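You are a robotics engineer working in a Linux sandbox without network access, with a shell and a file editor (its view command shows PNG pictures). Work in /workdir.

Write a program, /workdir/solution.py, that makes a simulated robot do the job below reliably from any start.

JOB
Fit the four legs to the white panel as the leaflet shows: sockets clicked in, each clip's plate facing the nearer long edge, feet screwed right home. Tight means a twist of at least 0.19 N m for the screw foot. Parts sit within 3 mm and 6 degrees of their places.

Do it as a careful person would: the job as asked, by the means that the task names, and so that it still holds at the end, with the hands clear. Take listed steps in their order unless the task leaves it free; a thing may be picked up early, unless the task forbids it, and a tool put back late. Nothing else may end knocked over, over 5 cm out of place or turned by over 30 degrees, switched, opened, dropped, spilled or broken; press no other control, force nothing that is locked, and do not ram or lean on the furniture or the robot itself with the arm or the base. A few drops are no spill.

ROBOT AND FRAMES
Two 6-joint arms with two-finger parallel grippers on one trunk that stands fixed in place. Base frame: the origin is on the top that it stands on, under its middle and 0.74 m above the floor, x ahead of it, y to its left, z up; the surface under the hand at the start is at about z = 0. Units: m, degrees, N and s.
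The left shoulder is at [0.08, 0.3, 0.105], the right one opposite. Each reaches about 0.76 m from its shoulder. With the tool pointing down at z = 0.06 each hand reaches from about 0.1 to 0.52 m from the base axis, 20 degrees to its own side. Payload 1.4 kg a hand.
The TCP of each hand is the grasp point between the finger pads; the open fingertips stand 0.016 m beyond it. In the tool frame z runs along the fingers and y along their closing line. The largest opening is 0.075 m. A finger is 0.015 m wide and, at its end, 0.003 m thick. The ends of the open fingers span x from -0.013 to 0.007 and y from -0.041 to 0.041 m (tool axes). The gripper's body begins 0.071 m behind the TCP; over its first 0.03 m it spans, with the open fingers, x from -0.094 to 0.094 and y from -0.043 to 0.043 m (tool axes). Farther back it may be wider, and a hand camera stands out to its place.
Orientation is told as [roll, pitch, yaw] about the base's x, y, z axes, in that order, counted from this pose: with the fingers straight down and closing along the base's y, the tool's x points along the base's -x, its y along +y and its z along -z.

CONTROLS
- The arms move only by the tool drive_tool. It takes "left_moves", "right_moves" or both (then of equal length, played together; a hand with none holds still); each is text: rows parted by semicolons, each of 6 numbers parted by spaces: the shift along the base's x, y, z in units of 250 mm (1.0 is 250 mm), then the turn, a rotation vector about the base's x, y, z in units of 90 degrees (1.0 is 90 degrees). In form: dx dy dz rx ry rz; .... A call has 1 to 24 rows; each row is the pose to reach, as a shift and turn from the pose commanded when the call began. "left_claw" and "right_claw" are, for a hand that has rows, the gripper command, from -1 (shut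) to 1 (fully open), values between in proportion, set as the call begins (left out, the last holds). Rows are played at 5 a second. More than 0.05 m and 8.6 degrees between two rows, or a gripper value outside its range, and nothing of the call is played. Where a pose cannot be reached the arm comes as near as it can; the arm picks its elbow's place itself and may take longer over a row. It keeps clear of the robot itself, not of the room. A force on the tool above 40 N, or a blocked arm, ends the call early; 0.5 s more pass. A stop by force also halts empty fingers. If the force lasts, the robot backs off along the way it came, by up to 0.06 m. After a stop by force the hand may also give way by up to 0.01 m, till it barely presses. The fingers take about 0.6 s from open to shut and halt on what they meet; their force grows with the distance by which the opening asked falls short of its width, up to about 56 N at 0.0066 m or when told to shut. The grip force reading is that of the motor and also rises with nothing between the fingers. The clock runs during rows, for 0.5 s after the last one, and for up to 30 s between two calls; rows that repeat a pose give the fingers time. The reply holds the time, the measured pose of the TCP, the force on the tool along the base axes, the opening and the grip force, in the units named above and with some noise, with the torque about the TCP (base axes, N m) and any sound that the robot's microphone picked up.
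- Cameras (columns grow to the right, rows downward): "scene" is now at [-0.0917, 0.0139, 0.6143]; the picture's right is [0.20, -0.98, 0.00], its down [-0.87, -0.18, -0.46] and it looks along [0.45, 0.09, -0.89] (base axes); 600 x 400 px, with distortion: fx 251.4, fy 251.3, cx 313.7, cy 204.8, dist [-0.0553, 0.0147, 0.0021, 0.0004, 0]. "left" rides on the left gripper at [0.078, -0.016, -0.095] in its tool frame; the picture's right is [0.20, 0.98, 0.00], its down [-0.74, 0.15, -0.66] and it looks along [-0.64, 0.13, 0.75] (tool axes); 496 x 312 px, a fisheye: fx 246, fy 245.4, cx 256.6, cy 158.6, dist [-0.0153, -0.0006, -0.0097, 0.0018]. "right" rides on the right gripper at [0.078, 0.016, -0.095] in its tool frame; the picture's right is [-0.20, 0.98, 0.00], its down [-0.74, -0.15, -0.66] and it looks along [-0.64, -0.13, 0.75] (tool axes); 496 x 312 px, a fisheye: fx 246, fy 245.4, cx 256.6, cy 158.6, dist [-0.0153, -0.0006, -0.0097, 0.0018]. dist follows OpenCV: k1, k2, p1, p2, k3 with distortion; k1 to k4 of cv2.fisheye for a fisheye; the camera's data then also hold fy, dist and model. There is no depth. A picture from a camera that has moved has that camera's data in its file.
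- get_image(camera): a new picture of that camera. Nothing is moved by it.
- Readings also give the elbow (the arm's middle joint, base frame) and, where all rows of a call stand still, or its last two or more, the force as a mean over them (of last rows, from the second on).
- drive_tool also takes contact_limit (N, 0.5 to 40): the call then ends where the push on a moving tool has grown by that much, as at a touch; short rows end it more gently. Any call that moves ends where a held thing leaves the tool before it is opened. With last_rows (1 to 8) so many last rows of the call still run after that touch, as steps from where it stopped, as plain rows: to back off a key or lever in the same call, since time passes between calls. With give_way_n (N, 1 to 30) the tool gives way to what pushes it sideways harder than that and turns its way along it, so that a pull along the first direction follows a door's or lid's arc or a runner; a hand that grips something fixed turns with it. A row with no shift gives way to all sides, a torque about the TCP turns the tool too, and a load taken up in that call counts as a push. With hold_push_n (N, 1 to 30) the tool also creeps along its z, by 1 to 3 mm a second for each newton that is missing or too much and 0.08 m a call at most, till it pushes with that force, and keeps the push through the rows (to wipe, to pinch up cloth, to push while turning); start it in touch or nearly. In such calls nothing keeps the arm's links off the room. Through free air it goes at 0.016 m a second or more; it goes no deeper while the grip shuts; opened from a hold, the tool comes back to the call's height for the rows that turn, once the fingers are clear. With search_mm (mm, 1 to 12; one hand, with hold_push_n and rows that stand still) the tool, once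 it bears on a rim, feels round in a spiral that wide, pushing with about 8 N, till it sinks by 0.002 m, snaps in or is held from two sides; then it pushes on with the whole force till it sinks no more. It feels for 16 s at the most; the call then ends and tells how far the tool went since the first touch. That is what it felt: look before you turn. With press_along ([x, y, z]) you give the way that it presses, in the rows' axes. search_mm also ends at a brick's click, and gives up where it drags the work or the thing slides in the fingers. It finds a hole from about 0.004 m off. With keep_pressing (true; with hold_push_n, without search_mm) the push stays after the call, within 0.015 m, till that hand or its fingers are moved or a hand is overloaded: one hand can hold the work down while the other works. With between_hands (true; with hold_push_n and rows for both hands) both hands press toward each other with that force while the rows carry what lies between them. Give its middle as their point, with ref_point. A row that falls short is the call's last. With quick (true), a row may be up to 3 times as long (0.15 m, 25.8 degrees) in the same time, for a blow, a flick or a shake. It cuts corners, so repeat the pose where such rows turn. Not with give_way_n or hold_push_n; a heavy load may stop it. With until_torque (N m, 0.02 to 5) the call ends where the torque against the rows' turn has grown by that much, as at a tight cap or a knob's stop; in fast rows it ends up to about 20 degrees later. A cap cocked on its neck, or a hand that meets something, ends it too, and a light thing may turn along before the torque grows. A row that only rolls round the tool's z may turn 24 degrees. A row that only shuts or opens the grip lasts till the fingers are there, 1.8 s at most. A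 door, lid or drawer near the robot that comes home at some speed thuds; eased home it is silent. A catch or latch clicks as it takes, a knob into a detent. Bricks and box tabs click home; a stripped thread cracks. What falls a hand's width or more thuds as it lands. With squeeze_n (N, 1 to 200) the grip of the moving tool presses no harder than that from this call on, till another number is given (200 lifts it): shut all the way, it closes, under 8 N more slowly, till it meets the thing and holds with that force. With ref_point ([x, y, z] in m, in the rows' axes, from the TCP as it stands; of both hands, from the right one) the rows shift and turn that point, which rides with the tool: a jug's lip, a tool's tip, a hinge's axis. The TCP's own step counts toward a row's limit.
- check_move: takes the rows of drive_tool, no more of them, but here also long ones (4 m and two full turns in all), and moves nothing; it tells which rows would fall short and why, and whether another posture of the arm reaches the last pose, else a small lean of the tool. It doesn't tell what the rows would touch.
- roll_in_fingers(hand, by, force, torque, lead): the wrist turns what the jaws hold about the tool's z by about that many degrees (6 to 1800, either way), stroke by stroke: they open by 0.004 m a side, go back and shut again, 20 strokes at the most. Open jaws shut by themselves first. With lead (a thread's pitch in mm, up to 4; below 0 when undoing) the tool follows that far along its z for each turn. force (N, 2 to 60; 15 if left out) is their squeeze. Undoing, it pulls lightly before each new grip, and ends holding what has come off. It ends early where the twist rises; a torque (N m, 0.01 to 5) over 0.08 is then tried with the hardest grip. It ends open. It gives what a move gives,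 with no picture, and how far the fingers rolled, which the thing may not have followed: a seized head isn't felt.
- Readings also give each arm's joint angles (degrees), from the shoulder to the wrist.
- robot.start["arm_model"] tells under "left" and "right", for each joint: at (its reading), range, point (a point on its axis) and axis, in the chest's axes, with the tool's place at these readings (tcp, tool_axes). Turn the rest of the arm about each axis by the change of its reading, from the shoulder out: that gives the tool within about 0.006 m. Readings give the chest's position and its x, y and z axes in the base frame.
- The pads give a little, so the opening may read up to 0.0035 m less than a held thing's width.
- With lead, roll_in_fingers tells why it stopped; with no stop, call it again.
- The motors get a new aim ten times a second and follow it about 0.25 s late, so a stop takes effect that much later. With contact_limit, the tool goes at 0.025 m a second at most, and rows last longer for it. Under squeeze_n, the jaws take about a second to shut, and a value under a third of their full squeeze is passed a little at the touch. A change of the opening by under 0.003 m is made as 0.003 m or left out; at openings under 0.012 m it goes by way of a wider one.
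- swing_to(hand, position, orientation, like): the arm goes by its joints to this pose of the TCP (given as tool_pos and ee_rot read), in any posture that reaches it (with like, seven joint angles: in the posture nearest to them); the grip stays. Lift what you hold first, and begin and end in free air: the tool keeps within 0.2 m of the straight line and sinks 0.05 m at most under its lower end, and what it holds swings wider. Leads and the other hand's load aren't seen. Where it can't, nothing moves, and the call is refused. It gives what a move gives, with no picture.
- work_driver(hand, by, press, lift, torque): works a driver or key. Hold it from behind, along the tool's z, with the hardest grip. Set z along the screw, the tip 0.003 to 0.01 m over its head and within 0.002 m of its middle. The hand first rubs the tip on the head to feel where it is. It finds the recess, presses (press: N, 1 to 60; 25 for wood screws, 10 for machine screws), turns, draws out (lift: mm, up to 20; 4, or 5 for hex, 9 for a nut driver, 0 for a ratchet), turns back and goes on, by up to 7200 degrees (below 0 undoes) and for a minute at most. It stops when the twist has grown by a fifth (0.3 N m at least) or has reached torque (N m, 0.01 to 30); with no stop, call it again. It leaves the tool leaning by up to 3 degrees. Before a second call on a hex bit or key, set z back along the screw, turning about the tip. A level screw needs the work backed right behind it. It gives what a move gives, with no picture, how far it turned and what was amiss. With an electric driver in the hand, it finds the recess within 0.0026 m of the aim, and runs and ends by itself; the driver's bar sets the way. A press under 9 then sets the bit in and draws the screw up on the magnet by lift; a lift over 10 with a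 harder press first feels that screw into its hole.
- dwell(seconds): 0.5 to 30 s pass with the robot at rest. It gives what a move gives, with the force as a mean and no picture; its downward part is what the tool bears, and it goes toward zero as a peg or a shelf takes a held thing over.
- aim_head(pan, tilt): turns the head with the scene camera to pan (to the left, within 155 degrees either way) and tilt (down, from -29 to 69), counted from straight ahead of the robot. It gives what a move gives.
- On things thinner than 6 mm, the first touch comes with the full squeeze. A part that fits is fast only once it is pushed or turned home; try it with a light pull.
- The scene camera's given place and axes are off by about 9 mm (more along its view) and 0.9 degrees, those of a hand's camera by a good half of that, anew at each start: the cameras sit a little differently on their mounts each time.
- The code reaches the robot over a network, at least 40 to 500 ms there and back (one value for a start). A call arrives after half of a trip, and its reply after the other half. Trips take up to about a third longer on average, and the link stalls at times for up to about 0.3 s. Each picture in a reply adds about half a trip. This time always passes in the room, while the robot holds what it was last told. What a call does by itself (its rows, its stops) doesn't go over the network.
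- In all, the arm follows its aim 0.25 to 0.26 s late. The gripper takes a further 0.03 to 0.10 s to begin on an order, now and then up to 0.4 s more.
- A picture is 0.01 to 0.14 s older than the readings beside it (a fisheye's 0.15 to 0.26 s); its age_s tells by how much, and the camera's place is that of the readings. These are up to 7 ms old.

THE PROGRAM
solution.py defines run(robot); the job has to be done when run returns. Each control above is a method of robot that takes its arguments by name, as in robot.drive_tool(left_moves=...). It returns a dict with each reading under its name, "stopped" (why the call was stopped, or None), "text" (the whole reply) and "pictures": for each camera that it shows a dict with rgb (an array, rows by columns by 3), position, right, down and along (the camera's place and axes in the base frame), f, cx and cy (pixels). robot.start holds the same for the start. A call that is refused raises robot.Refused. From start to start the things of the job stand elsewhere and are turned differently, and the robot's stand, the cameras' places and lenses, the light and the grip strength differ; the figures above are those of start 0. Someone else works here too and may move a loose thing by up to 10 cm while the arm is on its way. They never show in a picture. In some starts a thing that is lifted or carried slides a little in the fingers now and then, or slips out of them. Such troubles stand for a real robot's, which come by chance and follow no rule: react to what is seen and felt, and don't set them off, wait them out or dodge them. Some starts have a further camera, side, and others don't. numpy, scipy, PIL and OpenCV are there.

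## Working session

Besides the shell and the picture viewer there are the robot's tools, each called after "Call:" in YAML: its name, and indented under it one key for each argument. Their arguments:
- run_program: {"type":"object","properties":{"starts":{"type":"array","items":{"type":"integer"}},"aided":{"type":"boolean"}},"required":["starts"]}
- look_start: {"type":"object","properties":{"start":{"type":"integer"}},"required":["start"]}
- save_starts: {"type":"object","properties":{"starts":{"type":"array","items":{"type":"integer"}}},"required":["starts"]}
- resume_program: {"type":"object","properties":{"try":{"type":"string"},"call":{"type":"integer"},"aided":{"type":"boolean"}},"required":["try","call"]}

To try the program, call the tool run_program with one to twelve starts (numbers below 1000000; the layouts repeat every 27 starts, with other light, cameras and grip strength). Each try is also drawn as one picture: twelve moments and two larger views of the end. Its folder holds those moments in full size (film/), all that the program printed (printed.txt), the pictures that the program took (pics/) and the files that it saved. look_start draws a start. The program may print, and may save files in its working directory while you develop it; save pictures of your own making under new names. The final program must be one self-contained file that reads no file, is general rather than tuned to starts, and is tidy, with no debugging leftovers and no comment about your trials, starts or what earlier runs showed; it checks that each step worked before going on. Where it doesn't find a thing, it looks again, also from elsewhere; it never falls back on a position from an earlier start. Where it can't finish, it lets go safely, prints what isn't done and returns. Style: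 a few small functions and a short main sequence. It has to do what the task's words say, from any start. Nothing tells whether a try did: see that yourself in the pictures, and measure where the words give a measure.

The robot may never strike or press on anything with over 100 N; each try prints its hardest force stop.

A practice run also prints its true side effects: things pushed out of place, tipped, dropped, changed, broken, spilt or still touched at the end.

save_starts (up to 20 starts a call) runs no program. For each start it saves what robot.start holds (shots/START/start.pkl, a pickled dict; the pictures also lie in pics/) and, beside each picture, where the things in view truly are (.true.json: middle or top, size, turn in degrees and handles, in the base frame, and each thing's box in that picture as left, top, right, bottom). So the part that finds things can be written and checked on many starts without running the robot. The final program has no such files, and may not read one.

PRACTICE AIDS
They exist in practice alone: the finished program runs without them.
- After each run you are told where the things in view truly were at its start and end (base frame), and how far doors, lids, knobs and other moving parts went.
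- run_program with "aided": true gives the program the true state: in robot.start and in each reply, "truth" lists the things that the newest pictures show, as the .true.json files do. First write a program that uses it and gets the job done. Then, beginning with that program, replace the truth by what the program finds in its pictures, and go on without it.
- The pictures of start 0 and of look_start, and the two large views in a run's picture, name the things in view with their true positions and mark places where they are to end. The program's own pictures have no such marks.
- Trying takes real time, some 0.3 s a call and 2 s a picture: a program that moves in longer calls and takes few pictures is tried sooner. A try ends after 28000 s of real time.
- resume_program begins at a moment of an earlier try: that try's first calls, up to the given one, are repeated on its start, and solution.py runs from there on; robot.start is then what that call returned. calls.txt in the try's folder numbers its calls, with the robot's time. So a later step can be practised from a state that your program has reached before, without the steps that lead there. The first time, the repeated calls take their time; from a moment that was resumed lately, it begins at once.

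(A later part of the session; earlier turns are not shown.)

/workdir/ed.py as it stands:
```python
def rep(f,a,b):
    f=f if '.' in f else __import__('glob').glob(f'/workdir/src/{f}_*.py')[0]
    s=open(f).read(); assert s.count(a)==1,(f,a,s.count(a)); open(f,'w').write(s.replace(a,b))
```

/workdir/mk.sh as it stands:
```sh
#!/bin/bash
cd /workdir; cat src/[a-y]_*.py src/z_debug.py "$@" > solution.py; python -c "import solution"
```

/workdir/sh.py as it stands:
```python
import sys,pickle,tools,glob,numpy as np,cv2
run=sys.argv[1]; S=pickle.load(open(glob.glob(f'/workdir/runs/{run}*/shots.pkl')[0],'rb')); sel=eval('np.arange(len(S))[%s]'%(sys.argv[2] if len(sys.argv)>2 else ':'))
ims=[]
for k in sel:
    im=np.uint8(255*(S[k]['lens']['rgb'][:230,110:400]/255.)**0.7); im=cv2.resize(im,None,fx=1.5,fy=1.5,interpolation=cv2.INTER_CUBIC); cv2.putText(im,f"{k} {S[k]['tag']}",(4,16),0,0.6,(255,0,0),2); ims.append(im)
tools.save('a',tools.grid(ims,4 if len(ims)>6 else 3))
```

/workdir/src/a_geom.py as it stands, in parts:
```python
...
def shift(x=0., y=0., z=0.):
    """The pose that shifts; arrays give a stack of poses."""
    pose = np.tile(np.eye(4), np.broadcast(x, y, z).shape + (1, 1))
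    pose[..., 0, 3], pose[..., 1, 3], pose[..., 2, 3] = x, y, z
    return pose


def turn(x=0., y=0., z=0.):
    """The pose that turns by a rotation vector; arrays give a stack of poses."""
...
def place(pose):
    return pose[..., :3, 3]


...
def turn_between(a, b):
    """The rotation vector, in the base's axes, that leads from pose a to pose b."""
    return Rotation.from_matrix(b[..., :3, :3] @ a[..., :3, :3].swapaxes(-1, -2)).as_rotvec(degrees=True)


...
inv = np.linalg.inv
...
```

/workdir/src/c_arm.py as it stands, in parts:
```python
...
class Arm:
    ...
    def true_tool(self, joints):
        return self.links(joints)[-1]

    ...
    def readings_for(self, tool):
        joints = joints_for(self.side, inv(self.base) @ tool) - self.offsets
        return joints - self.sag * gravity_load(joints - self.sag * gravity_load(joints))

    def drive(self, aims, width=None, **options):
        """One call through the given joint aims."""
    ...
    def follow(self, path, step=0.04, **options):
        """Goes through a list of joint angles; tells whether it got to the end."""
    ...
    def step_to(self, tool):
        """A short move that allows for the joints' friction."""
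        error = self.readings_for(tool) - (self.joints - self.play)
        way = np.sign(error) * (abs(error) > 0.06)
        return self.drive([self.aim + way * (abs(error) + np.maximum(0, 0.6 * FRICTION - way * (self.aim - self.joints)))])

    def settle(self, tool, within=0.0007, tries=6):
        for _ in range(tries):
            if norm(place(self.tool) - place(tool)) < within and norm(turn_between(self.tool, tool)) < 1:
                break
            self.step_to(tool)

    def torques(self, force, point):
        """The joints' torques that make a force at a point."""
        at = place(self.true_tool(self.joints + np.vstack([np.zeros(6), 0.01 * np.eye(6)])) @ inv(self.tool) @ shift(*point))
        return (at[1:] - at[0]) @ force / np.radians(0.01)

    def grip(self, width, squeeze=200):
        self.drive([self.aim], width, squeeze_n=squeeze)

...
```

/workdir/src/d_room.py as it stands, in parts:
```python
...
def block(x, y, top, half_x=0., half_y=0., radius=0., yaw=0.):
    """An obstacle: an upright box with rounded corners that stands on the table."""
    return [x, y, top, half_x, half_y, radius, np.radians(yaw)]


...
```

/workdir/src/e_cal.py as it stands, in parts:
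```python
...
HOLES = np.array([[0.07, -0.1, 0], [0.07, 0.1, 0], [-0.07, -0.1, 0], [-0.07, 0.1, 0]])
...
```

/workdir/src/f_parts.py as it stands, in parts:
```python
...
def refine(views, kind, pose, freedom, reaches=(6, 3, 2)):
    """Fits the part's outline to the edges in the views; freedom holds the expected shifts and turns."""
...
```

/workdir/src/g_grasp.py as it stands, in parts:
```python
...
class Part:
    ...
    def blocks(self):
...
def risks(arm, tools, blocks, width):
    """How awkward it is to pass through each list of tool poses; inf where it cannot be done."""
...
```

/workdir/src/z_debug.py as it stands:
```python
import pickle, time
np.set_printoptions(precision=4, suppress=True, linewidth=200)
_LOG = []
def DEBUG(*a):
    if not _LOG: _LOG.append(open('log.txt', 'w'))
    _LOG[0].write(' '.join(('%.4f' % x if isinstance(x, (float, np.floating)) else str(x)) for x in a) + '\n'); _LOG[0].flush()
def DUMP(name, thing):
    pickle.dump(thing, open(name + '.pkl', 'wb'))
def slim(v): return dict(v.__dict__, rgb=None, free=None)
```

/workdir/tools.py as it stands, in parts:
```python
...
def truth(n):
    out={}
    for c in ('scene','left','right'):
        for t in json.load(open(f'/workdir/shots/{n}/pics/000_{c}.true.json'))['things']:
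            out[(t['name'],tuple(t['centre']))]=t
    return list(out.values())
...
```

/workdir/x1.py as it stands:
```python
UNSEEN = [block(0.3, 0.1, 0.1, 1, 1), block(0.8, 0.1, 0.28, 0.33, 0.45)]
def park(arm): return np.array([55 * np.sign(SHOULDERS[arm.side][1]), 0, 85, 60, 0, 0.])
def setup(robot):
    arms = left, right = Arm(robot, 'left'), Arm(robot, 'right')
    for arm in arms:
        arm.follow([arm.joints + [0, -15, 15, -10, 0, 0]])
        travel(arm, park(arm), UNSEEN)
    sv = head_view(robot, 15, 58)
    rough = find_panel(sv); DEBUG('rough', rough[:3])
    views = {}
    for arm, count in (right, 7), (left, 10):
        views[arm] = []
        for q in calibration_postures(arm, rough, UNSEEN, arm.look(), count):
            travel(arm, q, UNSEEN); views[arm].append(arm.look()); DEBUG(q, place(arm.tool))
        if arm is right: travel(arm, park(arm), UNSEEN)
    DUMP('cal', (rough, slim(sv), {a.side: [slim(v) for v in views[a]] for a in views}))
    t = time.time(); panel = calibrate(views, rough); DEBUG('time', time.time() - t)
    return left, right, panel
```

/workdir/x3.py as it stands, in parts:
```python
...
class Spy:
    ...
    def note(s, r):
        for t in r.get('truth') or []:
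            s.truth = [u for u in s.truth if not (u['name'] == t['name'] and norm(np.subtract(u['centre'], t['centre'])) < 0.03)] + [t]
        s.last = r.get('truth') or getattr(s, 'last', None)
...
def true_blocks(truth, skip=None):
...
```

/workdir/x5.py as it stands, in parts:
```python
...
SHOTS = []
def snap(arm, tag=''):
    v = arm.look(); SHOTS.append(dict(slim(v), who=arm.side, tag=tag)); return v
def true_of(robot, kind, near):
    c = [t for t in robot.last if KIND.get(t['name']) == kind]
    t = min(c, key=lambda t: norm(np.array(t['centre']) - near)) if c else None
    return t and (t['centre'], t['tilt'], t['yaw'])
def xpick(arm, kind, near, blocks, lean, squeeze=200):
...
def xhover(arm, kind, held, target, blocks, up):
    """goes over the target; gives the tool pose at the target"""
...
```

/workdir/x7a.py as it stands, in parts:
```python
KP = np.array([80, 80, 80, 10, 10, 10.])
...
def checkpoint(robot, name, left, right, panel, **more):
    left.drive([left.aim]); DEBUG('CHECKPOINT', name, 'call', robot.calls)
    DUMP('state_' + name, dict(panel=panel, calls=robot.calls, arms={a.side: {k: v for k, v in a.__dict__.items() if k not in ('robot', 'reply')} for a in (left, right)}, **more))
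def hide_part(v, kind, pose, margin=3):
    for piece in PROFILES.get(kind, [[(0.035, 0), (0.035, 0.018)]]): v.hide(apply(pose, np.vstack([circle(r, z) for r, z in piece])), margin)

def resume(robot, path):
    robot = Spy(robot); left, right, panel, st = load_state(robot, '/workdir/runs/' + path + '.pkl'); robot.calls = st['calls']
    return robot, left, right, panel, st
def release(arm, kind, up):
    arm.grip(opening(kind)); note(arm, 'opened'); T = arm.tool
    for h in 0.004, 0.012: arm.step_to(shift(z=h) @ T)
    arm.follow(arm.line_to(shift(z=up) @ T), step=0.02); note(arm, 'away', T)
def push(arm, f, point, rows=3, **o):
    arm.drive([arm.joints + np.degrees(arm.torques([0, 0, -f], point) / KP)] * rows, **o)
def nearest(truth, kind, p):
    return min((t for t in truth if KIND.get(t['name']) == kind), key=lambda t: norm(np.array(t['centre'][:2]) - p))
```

```bash
cd /workdir && cat runs/012_start12/log.txt | cut -c1-180; python sh.py 012
```

```text
opened t 156.2000 [408.6 347.5  42.7]  F [2.2, -0.4, 1.0] M [-0.01, 0.0, 0.0] w 56.8 g 0.1000 
away t 159.4000 [-2.1 -0.6 44.2] [-0.2  0.9 -0. ] F [-0.6, -0.1, -1.3] M [-0.04, -0.02, 0.02] w 56.8 g 0.1000 
grasp tube 20 70 0.6355
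found [ 0.1918  0.396  -0.0008] [ 0.0032 -0.012   0.9999] 0.7729
grasp tube 20 60 0.4095
found [0.1915 0.3955 0.0009] [ 0.0011 -0.0203  0.9998] 0.7601
at grasp t 175.5000 [-0.2 -0.1  0.2] [ 0.1 -0.  -0.1] F [-1.2, 0.0, 0.6] M [-0.01, -0.01, -0.05] w 49.9 g 0.0000 
shut t 178.7000 [-0.1  0.4 -0.2] [-0.1  0.2  0.2] F [0.6, 0.0, 0.4] M [0.0, 0.02, 0.01] w 31.0 g 50.8000 
lifted t 180.1000 [-2.8  0.5 47.2] [-0.2  0.4  0.4] F [-0.7, -0.2, -1.5] M [-0.03, -0.03, 0.05] w 31.0 g 51.2000 
held [22.4498 -0.4058 61.1712] [22.4169 -0.1916 60.1151] [ 0.66   -0.5767 -0.2386] 0.6680
place risk 0.0196 [  8.2643  10.451  101.8187  49.7904  -0.6263  -3.1869]
hover t 189.9000 [ 0.4  0.  49.6] [ 0. -0. -0.] F [-0.1, -0.5, -0.4] M [0.0, -0.02, -0.05] w 31.0 g 50.2000 
held [22.5681  0.6063 60.1502] [ 0.0439 -0.1623 -0.0162] 0.4936
socket [0.3427 0.5744 0.2915] 0.7473
CHECKPOINT hover call 155
down 42 t 193.3000 [-1.5 -0.1 41.5] [0.  0.2 0. ] F [1.2, 0.7, 0.2] M [0.0, -0.02, 0.01] w 31.0 g 50.7000 
down 35 t 194.3000 [-1.4 -0.1 34. ] [0.  0.2 0. ] F [0.3, 0.3, 0.6] M [-0.04, 0.04, -0.04] w 31.0 g 50.5000 
down 30 t 195.3000 [-1.1 -0.2 30.1] [-0.1  0.3  0.2] F [1.4, 1.0, 1.3] M [0.01, 0.04, 0.0] w 31.0 g 50.5000 
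down 27 t 196.3000 [ 0.7  0.2 27.1] [-0.  0.  0.] F [-0.3, 0.0, -0.2] M [0.01, 0.02, 0.02] w 31.0 g 50.6000 
down 24 t 197.3000 [ 0.2  0.1 22.9] [-0.   0.1  0. ] F [0.8, 0.5, 0.8] M [0.0, 0.04, 0.0] w 31.0 g 50.8000 
down 21 t 198.3000 [ 1.1  0.3 21. ] [ 0.  -0.2  0. ] F [2.8, -0.1, 0.5] M [0.04, 0.04, -0.01] w 31.0 g 50.3000 
down 18 t 199.3000 [ 0.9  0.3 16.8] [ 0.  -0.2  0. ] F [3.2, 0.7, 0.5] M [0.0, 0.0, 0.05] w 31.0 g 50.6000 
down 15 t 200.3000 [ 0.9  0.3 15.9] [ 0.  -0.2  0. ] F [1.6, 1.4, 0.1] M [0.0, -0.01, -0.03] w 31.0 g 50.7000 
down 12 t 201.2000 [ 0.8  0.3 11.1] [ 0.1 -0.3  0. ] F [0.8, 0.3, 1.5] M [0.0, 0.03, -0.01] w 31.0 g 50.5000 
down 9 t 202.3000 [0.6 0.2 9.5] [ 0.1 -0.3  0. ] F [0.7, 0.4, -0.1] M [0.03, -0.01, 0.03] w 31.0 g 51.1000 
down 6 t 203.3000 [0.5 0.5 6.3] [ 0.1 -0.2  0.1] F [0.1, 0.9, 0.8] M [-0.02, 0.03, -0.02] w 31.0 g 50.4000 
down 3 t 204.3000 [0.6 0.5 2.9] [ 0.1 -0.2  0.1] F [0.1, 0.5, 0.2] M [-0.01, 0.0, 0.02] w 31.0 g 51.2000 
down 0 t 205.3000 [0.8 0.5 1.2] [ 0.1 -0.2  0.1] F [0.4, 0.4, 2.7] M [-0.01, 0.02, -0.01] w 31.0 g 51.0000 
down -3 t 206.3000 [0.9 0.5 1. ] [ 0.1 -0.2  0.1] F [0.3, 0.3, 6.0] M [0.05, 0.01, 0.0] w 31.0 g 50.9000 
([0.405, 0.35, 0.071], 1, -11.0)
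push 4 t 209.1000 [0.8 0.5 0.9] [ 0.1 -0.2  0.1] F [0.7, 0.7, 3.6] M [0.06, -0.05, -0.04] w 31.0 g 50.8000 
push 8 t 210.5000 [ 0.2 -0.1  0.4] [ 0.1 -0.1 -0. ] F [0.0, -0.3, 8.0] M [0.09, -0.03, -0.01] w 31.0 g 50.7000 
push 12 t 211.9000 [-0.2 -0.  -0. ] [ 0.2 -0.1  0. ] F [-1.7, 0.5, 11.4] M [0.13, -0.13, 0.0] w 31.0 g 50.3000 
push 16 t 213.3000 [-0.5  0.1 -0.2] [0.2 0.1 0.1] F [-0.3, -0.4, 15.3] M [0.13, -0.13, 0.03] w 31.0 g 51.1000 
push 20 t 214.7000 [-1.   0.1 -0.5] [0.2 0.3 0.1] F [-1.0, -0.9, 20.0] M [0.12, -0.18, -0.02] w 31.0 g 50.5000 
push 24 t 216.0000 [-3.5 -0.1 -2.9] [0.1 1.  0.1] F [-0.7, -1.1, 22.0] M [0.16, -0.26, 0.01] w 31.0 g 50.6000 
push 28 t 217.4000 [-4.2 -0.2 -6.2] [0.1 1.5 0.1] F [0.9, -0.7, 27.2] M [0.01, -0.1, 0.02] w 31.0 g 50.1000 
push 32 t 218.9000 [-4.5 -0.4 -6.8] [0.1 1.4 0. ] F [1.0, -1.3, 31.2] M [0.09, 0.06, 0.01] w 31.0 g 50.6000 
```

View /workdir/v/a.png

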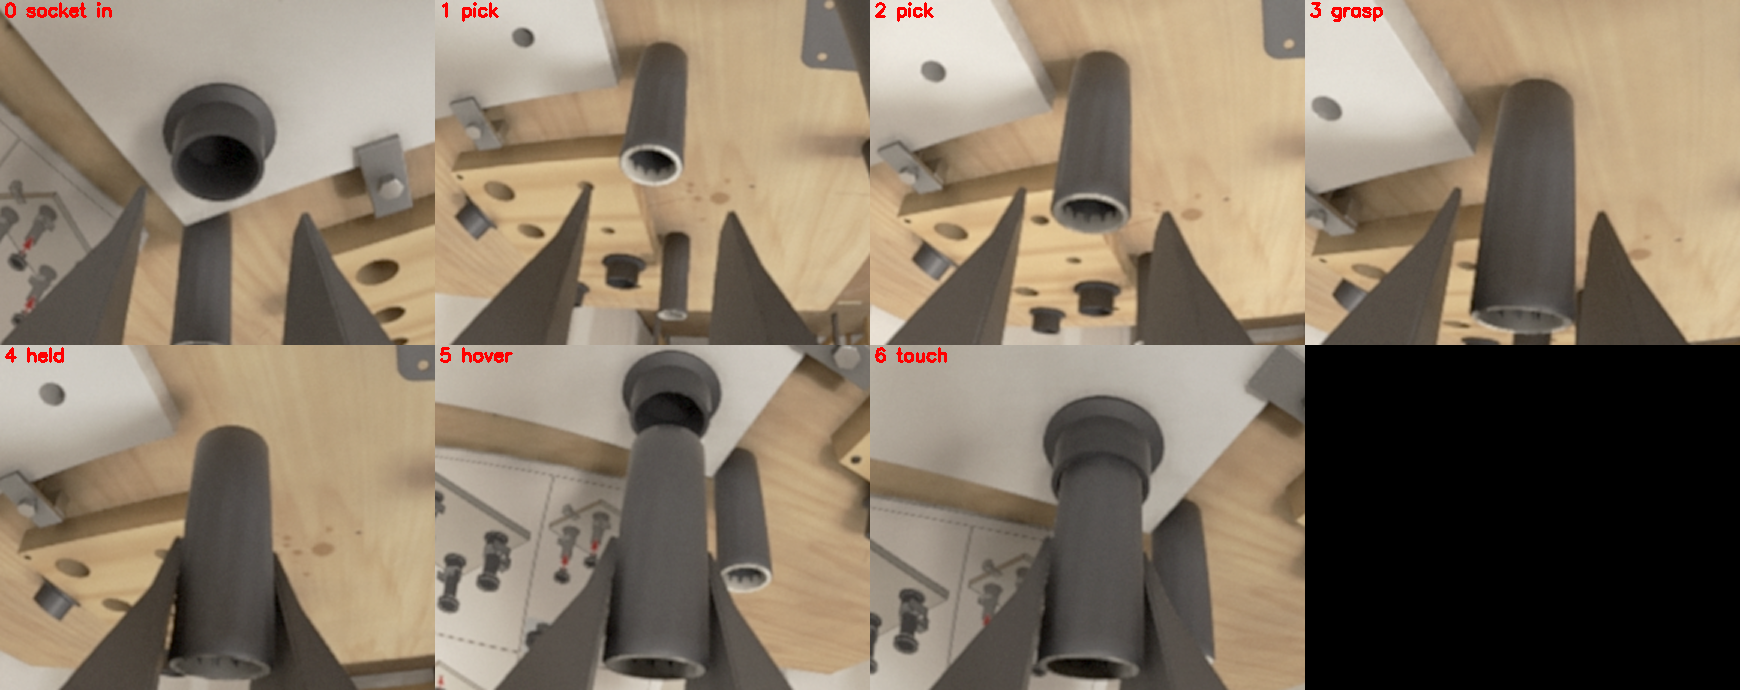

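```bash
cd /workdir && python - <<'E'
from ed import rep
rep('/workdir/x7a.py',"    arm.drive([arm.joints + np.degrees(arm.torques([0, 0, -f], point) / KP)] * rows, **o)","    aim = arm.joints + np.degrees(arm.torques([0, 0, -f], point) / KP)\n    arm.drive(np.vstack([np.linspace(arm.aim, aim, rows + 1)[1:], aim]), **o)")
E
cat > x8.py <<'E'
def run(robot):
    robot, left, right, panel, st = resume(robot, '012_start12/state_hover'); arm = left; truth = st['truth']; tool = st['tool']; held = st['held']
    socket = panel @ shift(*HOLES[1]) @ shift(z=-0.0125); target = socket @ shift(z=0.016)
    try:
        for h in 40, 32, 27, 22, 14, 8, 4, 1:
            arm.step_to(shift(z=h / 1000) @ tool); note(arm, 'down %d' % h, tool)
        for f in 3, 8, 16, 28:
            push(arm, f, place(arm.tool @ held)); note(arm, 'push %d' % f, tool)
            push(arm, -4, place(arm.tool @ held)); note(arm, '   pull 4', tool)
            if place(arm.tool)[2] - place(tool)[2] > 0.004:
                for h in 6, 3, 1: arm.step_to(shift(z=h / 1000) @ tool)
        push(arm, 3, place(arm.tool @ held)); push(arm, 0, place(arm.tool @ held)); note(arm, 'rest', tool)
        snap(arm, 'pressed'); DEBUG(true_of(robot, 'tube', place(target)))
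        release(arm, 'tube', 0.07); snap(arm, 'tube in'); DEBUG(true_of(robot, 'tube', place(target)))
        checkpoint(robot, 'tube', left, right, panel, truth=truth)
        tube = socket @ shift(z=0.0175)
        t = nearest(truth, 'clip', [0.259, 0.005])
        B = true_blocks(truth, t) + Part('socket', socket).blocks() + Part('tube', tube).blocks(); truth.remove(t)
        arm.yaw_hint = t['yaw']
        held, lean = xpick(arm, 'clip', np.array(t['centre']) + [0.0065, 0, 0], B, 20, 25)
        target = socket @ shift(z=0.04); best = []
        for a in range(0, 360, 30):
            T = target @ turn(z=a) @ inv(held); best.append((risks(arm, [shift(z=0.1) @ T[None], T[None]], B[:-1], arm.width)[0], a))
        DEBUG(best); target = target @ turn(z=min(best)[1])
        tool = xhover(arm, 'clip', held, target, B, 0.1)
        v = snap(arm, 'hover')
        P, sc = refine([v], 'clip', v.tool @ held, [0.002] * 3 + [2, 2, 3]); DEBUG('held', place(inv(v.tool) @ P) * 1000, turn_between(held, inv(v.tool) @ P), sc)
        hide_part(v, 'clip', v.tool @ held)
        P, sc = refine([v], 'tube', tube, [0.002] * 3 + [0] * 3); DEBUG('tube', (place(P) - place(tube)) * 1000, sc)
        checkpoint(robot, 'hover', left, right, panel, held=held, tool=tool, truth=truth)
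        for h in 93, 86, 81, 77, 74, 71, 68, 64, 58, 50, 40, 30, 20, 12, 6, 3, 0, -3:
            arm.step_to(shift(z=h / 1000) @ tool); note(arm, 'down %d' % h, tool)
            if arm.force[2] > 6: break
            if h in (77, 64, 30): snap(arm, 'h %d' % h)
        snap(arm, 'touch'); DEBUG(true_of(robot, 'clip', place(target)))
        checkpoint(robot, 'clip', left, right, panel, held=held, tool=tool, truth=truth)
    finally: DUMP('shots', SHOTS)
E
./mk.sh x1.py x3.py x5.py x7a.py x8.py
```

```text
(no output)
```

Call:
resume_program:
  try: "012_start12"
  call: 155
  aided: true

```text
start 12: the program ran to its end; ended at 275 s after 73 calls; force stops 0; side effects: legs clip0 is still touched; picture: runs/013_start12/film.png
truly, at the start (base frame, m): leg tube middle [0.449, 0.416, 0.048], turned -33.0 degrees; plinth clip middle [0.259, 0.005, 0.035], turned -90.0 degrees; plinth clip middle [0.286, -0.074, 0.039], turned -51.0 degrees; leg tube middle [0.201, 0.629, 0.048], turned 20.0 degrees; plinth clip middle [0.365, -0.084, 0.035], turned 99.0 degrees; leg tube middle [0.014, 0.474, 0.048], turned -21.0 degrees; plinth clip middle [0.259, -0.22, 0.035], turned -90.0 degrees; leg socket middle [0.265, 0.495, 0.034], turned -90.0 degrees; screw foot middle [0.142, 0.07, 0.019], turned 170.0 degrees; leg socket middle [0.414, 0.542, 0.022], turned 130.0 degrees; screw foot middle [0.437, 0.036, 0.019], turned 38.0 degrees; leg socket middle [0.265, 0.645, 0.034], turned -90.0 degrees; screw foot middle [0.172, -0.235, 0.019], turned -4.0 degrees; leg socket middle [0.363, 0.727, 0.034], turned 23.0 degrees; screw foot middle [0.402, -0.272, 0.02], turned 138.0 degrees; leaflet middle [0.608, 0.209, 0.133], turned -84.0 degrees
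truly, at the end (base frame, m): leg tube middle [0.449, 0.416, 0.048], turned -33.0 degrees; plinth clip middle [0.4, 0.35, 0.127], turned -90.0 degrees; leg tube middle [0.405, 0.35, 0.071], turned -11.0 degrees; plinth clip middle [0.286, -0.074, 0.039], turned -51.0 degrees; leg tube middle [0.201, 0.629, 0.048], turned 20.0 degrees; plinth clip middle [0.365, -0.084, 0.035], turned 99.0 degrees; leg tube middle [0.014, 0.474, 0.048], turned -21.0 degrees; plinth clip middle [0.259, -0.22, 0.035], turned -90.0 degrees; leg socket middle [0.405, 0.35, 0.026], turned -71.0 degrees; screw foot middle [0.142, 0.07, 0.019], turned 170.0 degrees; leg socket middle [0.414, 0.542, 0.022], turned 130.0 degrees; screw foot middle [0.437, 0.036, 0.019], turned 38.0 degrees; screw foot middle [0.172, -0.235, 0.019], turned -4.0 degrees; leg socket middle [0.363, 0.727, 0.034], turned 23.0 degrees; screw foot middle [0.402, -0.272, 0.02], turned 138.0 degrees; leaflet middle [0.608, 0.209, 0.133], turned -84.0 degrees
```

```bash
cd /workdir && cat runs/013_start12/log.txt | cut -c1-180; python sh.py 013
```

```text
down 40 t 193.3000 [-1.5 -0.1 39.3] [0.  0.2 0. ] F [2.2, -0.4, 1.2] M [0.0, 0.02, -0.01] w 31.0 g 50.6000 
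down 32 t 194.3000 [-1.3 -0.3 30.8] [-0.1  0.1  0.3] F [-0.4, -0.4, -0.3] M [-0.01, 0.02, 0.04] w 31.0 g 50.7000 
down 27 t 195.3000 [-1.9 -0.3 25.1] [-0.1  0.4  0.3] F [-0.6, 0.6, 0.1] M [-0.03, -0.02, 0.02] w 31.0 g 51.3000 
down 22 t 196.2000 [-0.   0.  23.5] [0.  0.1 0.1] F [0.3, -0.3, 0.3] M [-0.02, 0.02, -0.01] w 31.0 g 50.1000 
down 14 t 197.2000 [ 0.7  0.2 12.3] [ 0.1 -0.3 -0. ] F [1.6, 0.2, 0.3] M [-0.01, 0.01, 0.02] w 31.0 g 50.5000 
down 8 t 198.4000 [0.5 0.3 8.1] [ 0.2 -0.3 -0.1] F [-0.9, 0.3, -0.2] M [0.05, -0.06, 0.03] w 31.0 g 50.2000 
down 4 t 199.4000 [0.9 0.4 4.6] [ 0.1 -0.1  0.2] F [0.9, 0.6, 1.0] M [0.02, 0.01, -0.05] w 31.0 g 50.4000 
down 1 t 200.4000 [1.1 0.4 1.2] [ 0.1 -0.2  0.2] F [1.5, 0.4, 2.4] M [0.04, 0.0, -0.03] w 31.0 g 50.9000 
push 3 t 202.0000 [1.  0.4 1. ] [ 0.1 -0.2  0.2] F [0.2, -0.2, 2.9] M [0.03, -0.04, -0.02] w 31.0 g 51.2000 
   pull 4 t 203.6000 [1.6 0.5 3.2] [ 0.2 -0.6  0.2] F [0.9, 0.0, 0.4] M [0.0, 0.05, 0.01] w 31.0 g 51.2000 
push 8 t 205.2000 [0.4 0.3 0.8] [ 0.3 -0.1  0.2] F [-0.9, 0.2, 5.0] M [0.08, -0.13, 0.0] w 31.0 g 50.5000 
   pull 4 t 206.8000 [1.7 0.  3.9] [ 0.4 -0.8  0.2] F [0.7, 1.3, -1.3] M [-0.04, 0.02, -0.05] w 31.0 g 50.5000 
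push 16 t 208.4000 [-0.5 -0.2 -0. ] [0.3 0.1 0.2] F [-0.3, -0.4, 13.5] M [0.09, -0.19, -0.03] w 31.0 g 50.9000 
   pull 4 t 210.0000 [1.8 0.1 3.5] [ 0.4 -0.6  0.2] F [-2.3, -0.4, -0.7] M [0.0, 0.0, -0.03] w 31.0 g 50.0000 
push 28 t 211.6000 [-4.2 -0.7 -6. ] [0.1 1.8 0.2] F [0.0, -0.2, 23.7] M [0.09, -0.36, 0.03] w 31.0 g 50.3000 
   pull 4 t 213.2000 [ 0.7 -0.6  1. ] [ 0.5 -0.1  0.1] F [-2.2, 0.0, -1.3] M [0.01, -0.02, 0.01] w 31.0 g 50.9000 
rest t 216.4000 [ 0.8 -0.8  1. ] [ 0.5 -0.1  0.1] F [0.1, -0.7, 0.0] M [0.01, 0.0, -0.05] w 31.0 g 50.7000 
([0.405, 0.35, 0.071], 0, -11.0)
opened t 219.0000 [412.7 347.8  87.6]  F [0.9, 0.4, 0.0] M [-0.02, 0.0, 0.01] w 49.9 g 0.0000 
away t 222.4000 [ 0.2 -0.4 67. ] [ 0.   0.2 -0. ] F [-2.0, -0.1, -1.1] M [0.0, -0.01, 0.02] w 49.9 g 0.2000 
([0.405, 0.35, 0.071], 0, -11.0)
CHECKPOINT tube call 182
grasp clip 20 180 7.7948
found [0.269  0.005  0.0263] [-0.0107  0.0071  0.9999] 0.8976
grasp clip 20 180 7.7606
found [0.2689 0.0044 0.0259] [-0.0094  0.0055  0.9999] 0.8968
at grasp t 244.7000 [-0.7 -0.2 -0.8] [ 0.  -0.1 -0.1] F [-0.1, 0.8, -0.7] M [-0.02, -0.04, 0.05] w 58.9 g 0.0000 
shut t 247.9000 [-0.6 -0.3 -0.7] [ 0.  -0.1 -0.1] F [0.0, 0.5, 1.1] M [-0.02, -0.02, 0.03] w 40.3 g 23.3000 
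lifted t 249.3000 [-1.9  1.2 41.3] [ 0.8  0.4 -0.1] F [0.7, -0.3, -0.8] M [-0.03, -0.01, -0.01] w 40.3 g 23.3000 
held [ 2.9024  0.3454 19.2782] [ 3.1706  0.6998 19.1239] [-0.0547 -0.298  -0.2513] 0.6056
[(np.float64(inf), 0), (np.float64(inf), 30), (np.float64(inf), 60), (np.float64(inf), 90), (np.float64(7.651009037088353), 120), (np.float64(5.924492478434618), 150), (np.float64(
place risk 0.7627 [  8.7702  10.269  107.1851  44.5151   3.1409   6.8769]
hover t 260.6000 [-0.1 -0.  99.4] [ 0.   0.2 -0. ] F [-0.2, 0.4, -0.9] M [0.03, 0.02, 0.0] w 40.3 g 23.2000 
held [ 3.8121 -0.0441 15.7694] [-0.0487 -2.5675 -0.6288] 0.4479
tube [-2.604  -0.3593  2.6105] 0.2551
CHECKPOINT hover call 215
down 93 t 264.0000 [-0.2 -0.1 92.7] [-0.   0.4  0.1] F [1.8, 0.3, 1.4] M [0.02, 0.01, 0.02] w 40.3 g 23.3000 
down 86 t 265.1000 [-0.3  0.  85. ] [ 0.1  0.1 -0.2] F [-0.4, -0.1, 0.6] M [0.01, 0.01, -0.02] w 40.3 g 23.3000 
down 81 t 266.1000 [-0.6 -0.2 81.1] [ 0.   0.1 -0.3] F [1.6, 0.2, 0.9] M [-0.02, 0.02, -0.01] w 40.3 g 23.9000 
down 77 t 267.1000 [-0.6 -0.4 76.7] [-0.1  0.1 -0. ] F [0.9, -0.4, 0.1] M [0.01, -0.03, -0.03] w 40.3 g 23.7000 
down 74 t 269.5000 [ 0.8 -0.2 75.7] [-0.  -0.2 -0. ] F [0.4, 0.6, 0.7] M [0.03, 0.01, -0.01] w 40.3 g 24.1000 
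down 71 t 270.5000 [ 1.5 -0.2 71.7] [ 0.1 -0.7 -0. ] F [1.7, 1.2, 3.3] M [-0.03, 0.07, 0.04] w 40.3 g 23.5000 
down 68 t 271.4000 [ 1.5 -0.2 71.5] [ 0.1 -0.7 -0. ] F [0.9, 0.0, 4.4] M [-0.07, 0.03, 0.0] w 40.3 g 23.9000 
down 64 t 272.5000 [ 1.5 -0.3 71.3] [ 0.1 -1.1 -0. ] F [-1.6, 0.6, 6.3] M [-0.08, 0.06, -0.03] w 40.3 g 23.4000 
([0.4, 0.35, 0.127], 0, -90.0)
CHECKPOINT clip call 228
```

View /workdir/v/a.png

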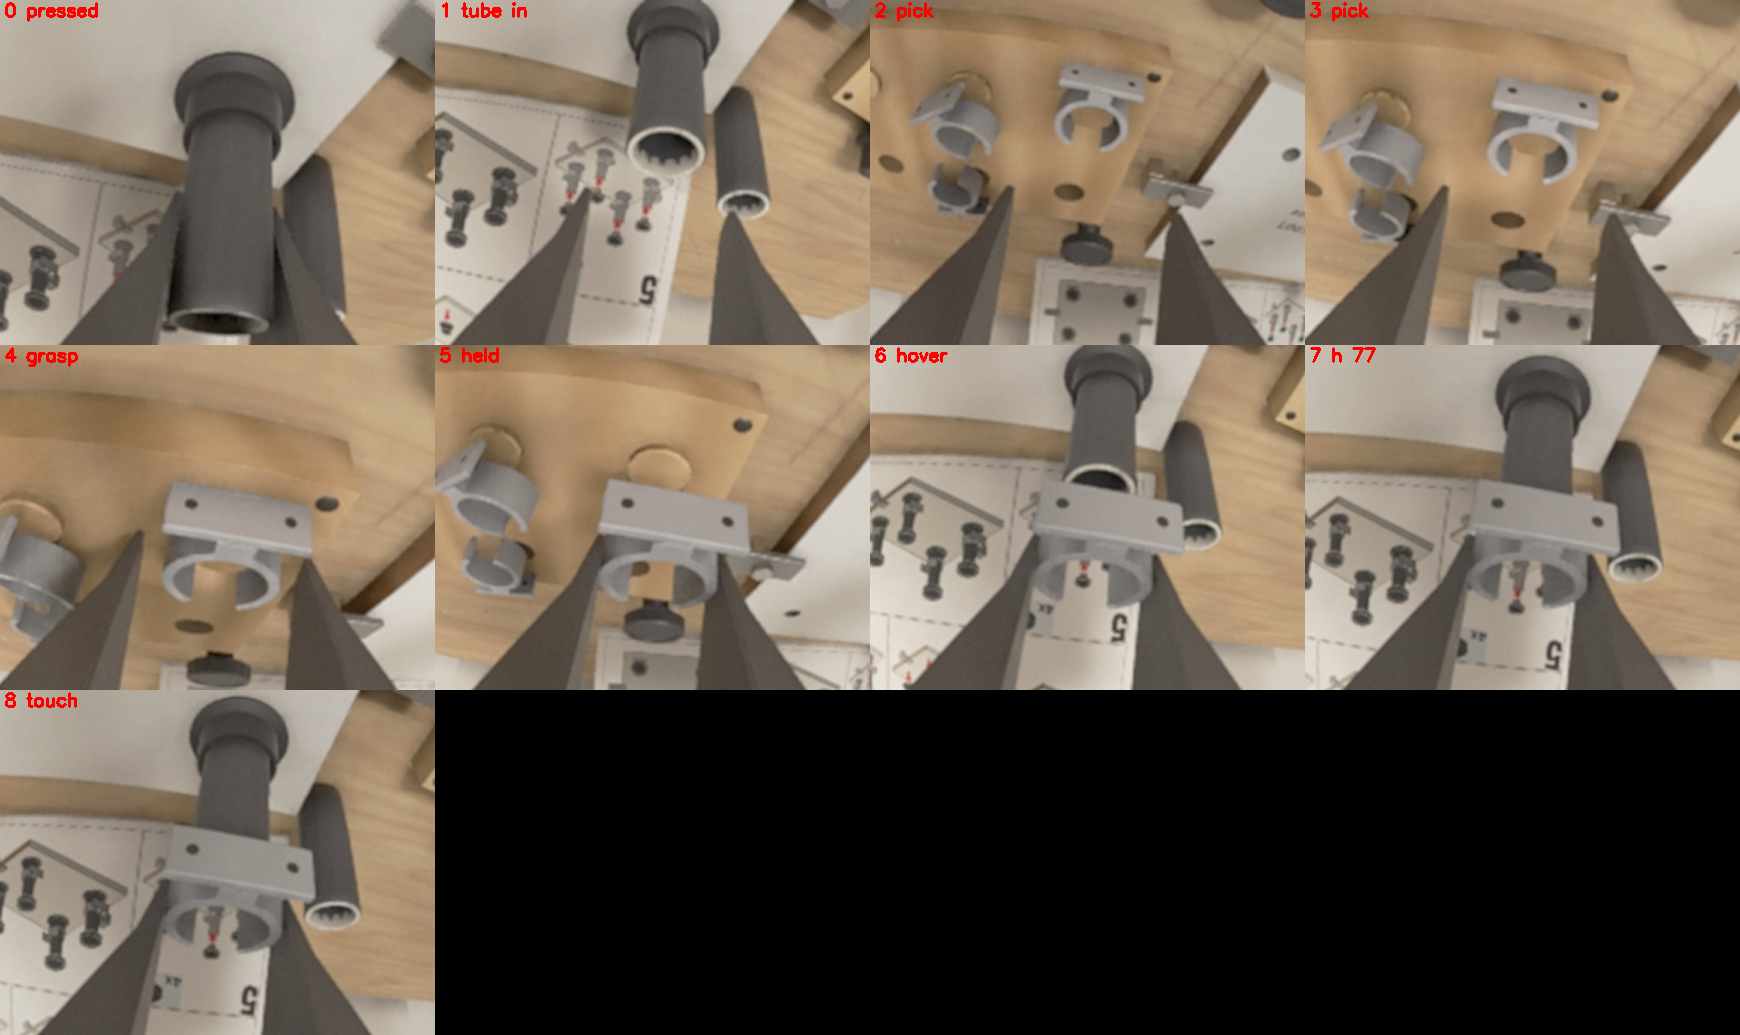

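```bash
cd /workdir && cat >> x7a.py <<'E'
def loaded(arm, tools, point, force, twist=0):
    aims = []
    for q in arm.readings_for(tools):
        T = arm.true_tool(q + np.vstack([np.zeros(6), 0.01 * np.eye(6)])); at = place(T @ point)
        aims.append(q + np.degrees(((at[1:] - at[0]) @ force / np.radians(0.01) + turn_between(T[0], T[1:])[:, 2] / 0.01 * twist) / KP))
    return np.array(aims)
E
cat > x8.py <<'E'
def run(robot):
    robot, left, right, panel, st = resume(robot, '013_start12/state_tube'); arm = left; truth = st['truth']
    socket = panel @ shift(*HOLES[1]) @ shift(z=-0.0125); tube = socket @ shift(z=0.0175)
    try:
        t = nearest(truth, 'foot', [0.142, 0.07])
        B = true_blocks(truth, t)[1:] + [block(0.34, 0.25, 0.02, 0.12, 0.15)] + Part('socket', socket).blocks() + Part('tube', tube).blocks(); truth.remove(t)
        held, lean = xpick(arm, 'foot', np.array(t['centre']), B, 20)
        target = tube @ shift(z=0.095 - 0.024)
        tool = xhover(arm, 'foot', held, target, B, 0.055)
        v = snap(arm, 'hover')
        P, sc = refine([v], 'foot', v.tool @ held, [0.002] * 3 + [2, 2, 0]); DEBUG('held', place(inv(v.tool) @ P) * 1000, turn_between(held, inv(v.tool) @ P), sc)
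        hide_part(v, 'foot', v.tool @ held)
        P, sc = refine([v], 'tube', tube, [0.002] * 3 + [0] * 3); DEBUG('tube', (place(P) - place(tube)) * 1000, sc)
        for h in 45, 36, 30, 26, 23, 20, 17, 14, 11, 8, 5, 2:
            arm.step_to(shift(z=h / 1000) @ tool); note(arm, 'down %d' % h, tool)
            if arm.force[2] > 3: break
        snap(arm, 'touch'); DEBUG(true_of(robot, 'foot', place(target)), true_of(robot, 'tube', place(target)))
        checkpoint(robot, 'foot', left, right, panel, held=held, tool=tool, truth=truth)
        axis = shift(*place(target)); at = 0
        for stroke in range(5):
            h = place(arm.tool)[2] - place(tool)[2]
            T = lambda a: shift(z=h) @ axis @ turn(z=a) @ inv(axis) @ tool
            for end in np.arange(at - 25, -51, -25):
                arm.follow(loaded(arm, T(np.linspace(at, end, 5)[1:]), held, [0, 0, -5])); at = end
                note(arm, 'turn %d' % at, T(np.array(at)))
            snap(arm, 'turned'); DEBUG('h', h * 1000, true_of(robot, 'foot', place(target)), true_of(robot, 'tube', place(target)))
            h = place(arm.tool)[2] - place(tool)[2]
            arm.step_to(T(np.array(at))); arm.grip(0.066); note(arm, 'open', T(np.array(at)))
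            arm.follow(arm.readings_for(T(np.linspace(at, 50, 12)))); at = 50; arm.settle(T(np.array(at)), 0.001)
            if stroke == 0: snap(arm, 'free'); DEBUG(true_of(robot, 'foot', place(target)))
            arm.grip(0); note(arm, 'shut', T(np.array(at)))
        checkpoint(robot, 'turned', left, right, panel, held=held, tool=tool, truth=truth)
    finally: DUMP('shots', SHOTS)
E
./mk.sh x1.py x3.py x5.py x7a.py x8.py
```

```text
(no output)
```

Call:
resume_program:
  try: "013_start12"
  call: 182
  aided: true

```text
start 12: the program ran to its end; ended at 366 s after 112 calls; force stops 0; side effects: legs foot0 is still touched; picture: runs/014_start12/film.png
truly, at the start (base frame, m): leg tube middle [0.449, 0.416, 0.048], turned -33.0 degrees; plinth clip middle [0.259, 0.005, 0.035], turned -90.0 degrees; plinth clip middle [0.286, -0.074, 0.039], turned -51.0 degrees; leg tube middle [0.201, 0.629, 0.048], turned 20.0 degrees; plinth clip middle [0.365, -0.084, 0.035], turned 99.0 degrees; leg tube middle [0.014, 0.474, 0.048], turned -21.0 degrees; plinth clip middle [0.259, -0.22, 0.035], turned -90.0 degrees; leg socket middle [0.265, 0.495, 0.034], turned -90.0 degrees; screw foot middle [0.142, 0.07, 0.019], turned 170.0 degrees; leg socket middle [0.414, 0.542, 0.022], turned 130.0 degrees; screw foot middle [0.437, 0.036, 0.019], turned 38.0 degrees; leg socket middle [0.265, 0.645, 0.034], turned -90.0 degrees; screw foot middle [0.172, -0.235, 0.019], turned -4.0 degrees; leg socket middle [0.363, 0.727, 0.034], turned 23.0 degrees; screw foot middle [0.402, -0.272, 0.02], turned 138.0 degrees; leaflet middle [0.608, 0.209, 0.133], turned -84.0 degrees
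truly, at the end (base frame, m): leg tube middle [0.449, 0.416, 0.048], turned -33.0 degrees; plinth clip middle [0.259, 0.005, 0.035], turned -90.0 degrees; leg tube middle [0.405, 0.35, 0.071], turned 152.0 degrees; plinth clip middle [0.286, -0.074, 0.039], turned -51.0 degrees; leg tube middle [0.201, 0.629, 0.048], turned 20.0 degrees; plinth clip middle [0.365, -0.084, 0.035], turned 99.0 degrees; leg tube middle [0.014, 0.474, 0.048], turned -21.0 degrees; plinth clip middle [0.259, -0.22, 0.035], turned -90.0 degrees; leg socket middle [0.405, 0.35, 0.026], turned -71.0 degrees; screw foot middle [0.404, 0.35, 0.122], turned 157.0 degrees; leg socket middle [0.414, 0.542, 0.022], turned 130.0 degrees; screw foot middle [0.437, 0.036, 0.019], turned 38.0 degrees; leg socket middle [0.265, 0.645, 0.034], turned -90.0 degrees; screw foot middle [0.172, -0.235, 0.019], turned -4.0 degrees; screw foot middle [0.402, -0.272, 0.02], turned 138.0 degrees; leaflet middle [0.608, 0.209, 0.133], turned -84.0 degrees
```

```bash
cd /workdir && cat runs/014_start12/log.txt | cut -c1-180; python sh.py 014
```

```text
grasp foot 20 290 0.0279
found [0.146  0.0716 0.0022] [ 0.0085 -0.0071  0.9999] 0.8547
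grasp foot 20 290 0.0226
found [0.1456 0.0716 0.0027] [ 0.0225 -0.0072  0.9997] 0.8410
at grasp t 244.4000 [ 0.1  1.6 -0.9] [0.1 0.  0.2] F [-0.1, -0.8, -0.6] M [0.0, 0.03, -0.02] w 69.0 g 0.1000 
shut t 247.5000 [ 0.2  1.7 -0.9] [0.1 0.  0.2] F [-0.1, -1.2, 0.6] M [-0.01, 0.0, 0.04] w 50.2 g 51.2000 
lifted t 248.9000 [-0.7  3.3 42.6] [0.7 0.3 0.1] F [-1.4, 0.8, -2.0] M [-0.01, -0.05, 0.0] w 50.2 g 51.3000 
held [ 9.8071 -0.8255 40.9367] [ 9.4305  0.3665 42.0663] [ 0.2738 -0.201  -0.0992] 0.6922
place risk 0.2217 [ 8.4418  8.608  92.8067 60.4874 -0.4338 -3.0713]
hover t 260.5000 [-1.3 -0.1 53.1] [-0.1  0.5  0.1] F [2.7, 0.2, 1.5] M [0.0, 0.01, -0.01] w 50.2 g 50.7000 
held [ 8.3524  0.8756 42.426 ] [-0.1375 -0.1103  0.0499] 0.7095
tube [-0.6559  0.0757  1.0034] 0.5364
down 45 t 262.9000 [-1.3  0.3 43. ] [ 0.1  0.6 -0.1] F [0.7, 0.4, 0.1] M [-0.01, 0.0, -0.02] w 50.2 g 50.7000 
down 36 t 263.9000 [ 0.5  0.3 36.5] [ 0.1  0.2 -0.1] F [1.9, 0.7, 0.8] M [0.0, 0.0, -0.03] w 50.2 g 51.3000 
down 30 t 264.9000 [-2.  -0.1 29. ] [ 0.1 -0.1 -0.2] F [2.1, 0.0, 1.0] M [0.02, 0.07, 0.0] w 50.2 g 50.8000 
down 26 t 265.9000 [-1.1 -0.4 25.8] [-0.  -0.2  0.2] F [0.8, 0.1, 1.1] M [0.0, 0.05, 0.01] w 50.2 g 50.9000 
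down 23 t 266.9000 [-1.3 -0.3 21.3] [-0.1  0.5  0. ] F [-0.2, -0.3, -0.6] M [-0.01, 0.0, 0.05] w 50.2 g 51.0000 
down 20 t 267.9000 [-1.2 -1.4 19.1] [-0.1  0.5 -0.2] F [-0.8, -0.2, -0.7] M [0.05, -0.03, 0.03] w 50.2 g 51.1000 
down 17 t 268.9000 [ 0.8 -1.1 14.9] [-0.  -0.1 -0.2] F [3.7, 1.1, 1.1] M [-0.01, 0.05, -0.01] w 50.2 g 51.1000 
down 14 t 269.9000 [-1.2 -1.4 12.5] [-0.1  0.4 -0.2] F [3.7, 0.8, 1.1] M [0.02, 0.01, -0.03] w 50.2 g 50.9000 
down 11 t 270.8000 [-1.7 -1.1 12.4] [-0.   0.1 -0.2] F [1.6, 0.0, 2.3] M [0.03, 0.05, -0.03] w 50.2 g 51.1000 
down 8 t 271.8000 [-1.4 -0.7 12.1] [-0.2  0.1 -0.1] F [0.7, -1.2, 5.3] M [0.03, 0.18, 0.04] w 50.2 g 50.9000 
([0.405, 0.35, 0.123], 0, -111.0) ([0.405, 0.35, 0.071], 0, -11.0)
CHECKPOINT foot call 228
turn -25 t 276.0000 [-2.  -1.4 -0.2] [ 0.1 -0.1  0.7] F [-2.7, -0.1, 4.6] M [0.0, 0.02, 0.07] w 50.2 g 50.7000 
turn -50 t 277.6000 [-1.3 -0.6 -0.5] [ 0.1 -0.   0.6] F [-1.6, -0.2, 4.4] M [-0.08, -0.02, 0.06] w 50.2 g 51.5000 
h 12.1280 ([0.405, 0.349, 0.123], 0, -160.0) ([0.405, 0.35, 0.071], 0, -38.0)
open t 281.2000 [-0.3  0.3 -2.6] [-0.3  0.7 -0.1] F [-0.7, -1.4, -0.4] M [0.02, -0.04, 0.04] w 66.1 g 0.0000 
([0.405, 0.35, 0.123], 0, -161.0)
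shut t 289.1000 [0.6 0.7 0.4] [0.2 0.2 0.3] F [-1.1, 0.1, 0.5] M [-0.01, -0.04, 0.0] w 49.3 g 50.9000 
turn 25 t 290.7000 [ 0.7 -1.  -0.8] [0.2 0.3 0.3] F [2.6, -0.8, 6.3] M [0.04, 0.06, 0.03] w 49.0 g 51.0000 
turn 0 t 292.3000 [ 0.8 -1.  -0.8] [0.3 0.5 0.2] F [0.2, -0.8, 3.8] M [0.03, -0.01, 0.01] w 49.0 g 50.8000 
turn -25 t 294.0000 [ 0.  -1.3 -0.6] [ 0.1 -0.4  0.4] F [-0.4, -0.7, 5.4] M [0.0, -0.04, 0.1] w 49.0 g 50.8000 
turn -50 t 295.6000 [ 0.4 -1.9 -0.9] [ 0.3 -0.1  0.3] F [-1.8, -0.9, 3.3] M [0.06, -0.08, 0.04] w 49.0 g 51.1000 
h 12.1493 ([0.405, 0.35, 0.123], 0, 99.0) ([0.405, 0.35, 0.071], 0, -101.0)
open t 299.2000 [ 0.5  0.1 -0.8] [-0.4  0.4 -0.1] F [-0.1, -1.0, 0.8] M [0.02, 0.01, 0.0] w 66.1 g 0.1000 
shut t 310.6000 [-0.2  1.3  0.8] [ 0.2 -0.5 -0. ] F [0.9, -0.5, 0.9] M [-0.01, -0.06, -0.01] w 49.6 g 51.3000 
turn 25 t 312.1000 [ 0.8 -0.6 -0.8] [ 0.4 -0.1  0.1] F [0.1, -0.4, 6.0] M [0.05, 0.05, 0.1] w 49.6 g 50.9000 
turn 0 t 313.7000 [ 1.2 -0.8 -0.9] [0.3 0.1 0.4] F [0.6, -0.8, 5.0] M [0.03, -0.04, 0.04] w 49.6 g 50.6000 
turn -25 t 315.3000 [ 0.5 -1.7 -0.9] [ 0.1 -0.5  0.2] F [-0.1, -0.9, 4.4] M [-0.02, -0.01, 0.04] w 49.6 g 51.1000 
turn -50 t 316.9000 [-0.  -2.1 -1.1] [ 0.1 -0.5  0.5] F [-1.5, -1.3, 4.0] M [-0.05, 0.03, 0.05] w 49.6 g 50.7000 
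h 12.1201 ([0.404, 0.35, 0.122], 0, -1.0) ([0.404, 0.35, 0.071], 0, -140.0)
open t 320.5000 [-4.2 -2.1 -9.2] [-0.8  2.6 -0.5] F [0.9, -0.6, 1.2] M [-0.01, 0.01, 0.01] w 65.8 g 0.2000 
shut t 327.0000 [ 1.1 -0.2  0.2] [0.1 0.2 0.1] F [-0.9, 0.1, 0.4] M [-0.02, -0.02, -0.01] w 50.2 g 51.0000 
turn 25 t 328.6000 [ 0.9 -1.3 -0.4] [0.2 0.1 0.1] F [2.1, 0.4, 6.1] M [0.0, 0.03, 0.1] w 50.2 g 51.0000 
turn 0 t 330.2000 [ 1.1 -1.2 -0.4] [0.3 0.1 0.5] F [1.1, -0.1, 6.5] M [0.03, 0.03, 0.04] w 50.2 g 50.8000 
turn -25 t 331.8000 [ 0.6 -1.4 -0.5] [ 0.  -0.1  0.5] F [-1.3, -1.2, 3.8] M [0.03, -0.03, 0.04] w 50.2 g 51.0000 
turn -50 t 333.4000 [-0.3 -1.7 -0.7] [-0.  -0.3  0.5] F [-1.1, -0.4, 3.8] M [-0.07, 0.02, 0.1] w 50.2 g 51.1000 
h 11.3462 ([0.404, 0.35, 0.122], 0, -102.0) ([0.404, 0.35, 0.071], 0, -178.0)
open t 337.0000 [-1.5 -0.8 -5.6] [-0.6  1.7 -0.6] F [1.6, -0.3, 0.9] M [0.0, 0.03, -0.01] w 66.1 g 0.1000 
shut t 344.6000 [-0.2 -0.5  0.7] [-0.   0.2 -0.2] F [0.7, 0.4, 1.0] M [-0.04, 0.04, 0.01] w 49.0 g 50.9000 
turn 25 t 346.1000 [ 0.2 -1.6 -0.4] [0.  0.4 0.3] F [1.2, -0.2, 6.5] M [0.01, 0.05, 0.07] w 49.0 g 51.4000 
turn 0 t 347.7000 [ 0.2 -1.6 -0.6] [0.2 0.4 0.5] F [1.9, 0.0, 7.4] M [-0.01, 0.06, 0.01] w 49.0 g 51.1000 
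turn -25 t 349.3000 [-0.6 -1.4 -0.9] [ 0.  -0.1  0.6] F [-1.9, 0.0, 4.5] M [0.02, 0.04, 0.01] w 49.0 g 50.6000 
turn -50 t 350.9000 [-0.4 -1.6 -1.1] [ 0.2 -0.1  0.5] F [-1.3, -1.2, 4.0] M [0.01, -0.02, 0.05] w 49.0 g 51.1000 
h 11.3484 ([0.405, 0.35, 0.121], 0, 158.0) ([0.405, 0.35, 0.071], 0, 153.0)
open t 354.6000 [-1.1 -0.4 -5.8] [-0.3  1.6 -0.4] F [0.2, 0.3, -0.4] M [0.01, -0.01, 0.01] w 65.8 g 0.0000 
shut t 365.0000 [0.1 0.6 1. ] [-0. -0.  0.] F [-0.1, -0.9, -0.9] M [0.06, -0.04, 0.02] w 49.9 g 51.1000 
CHECKPOINT turned call 294
```

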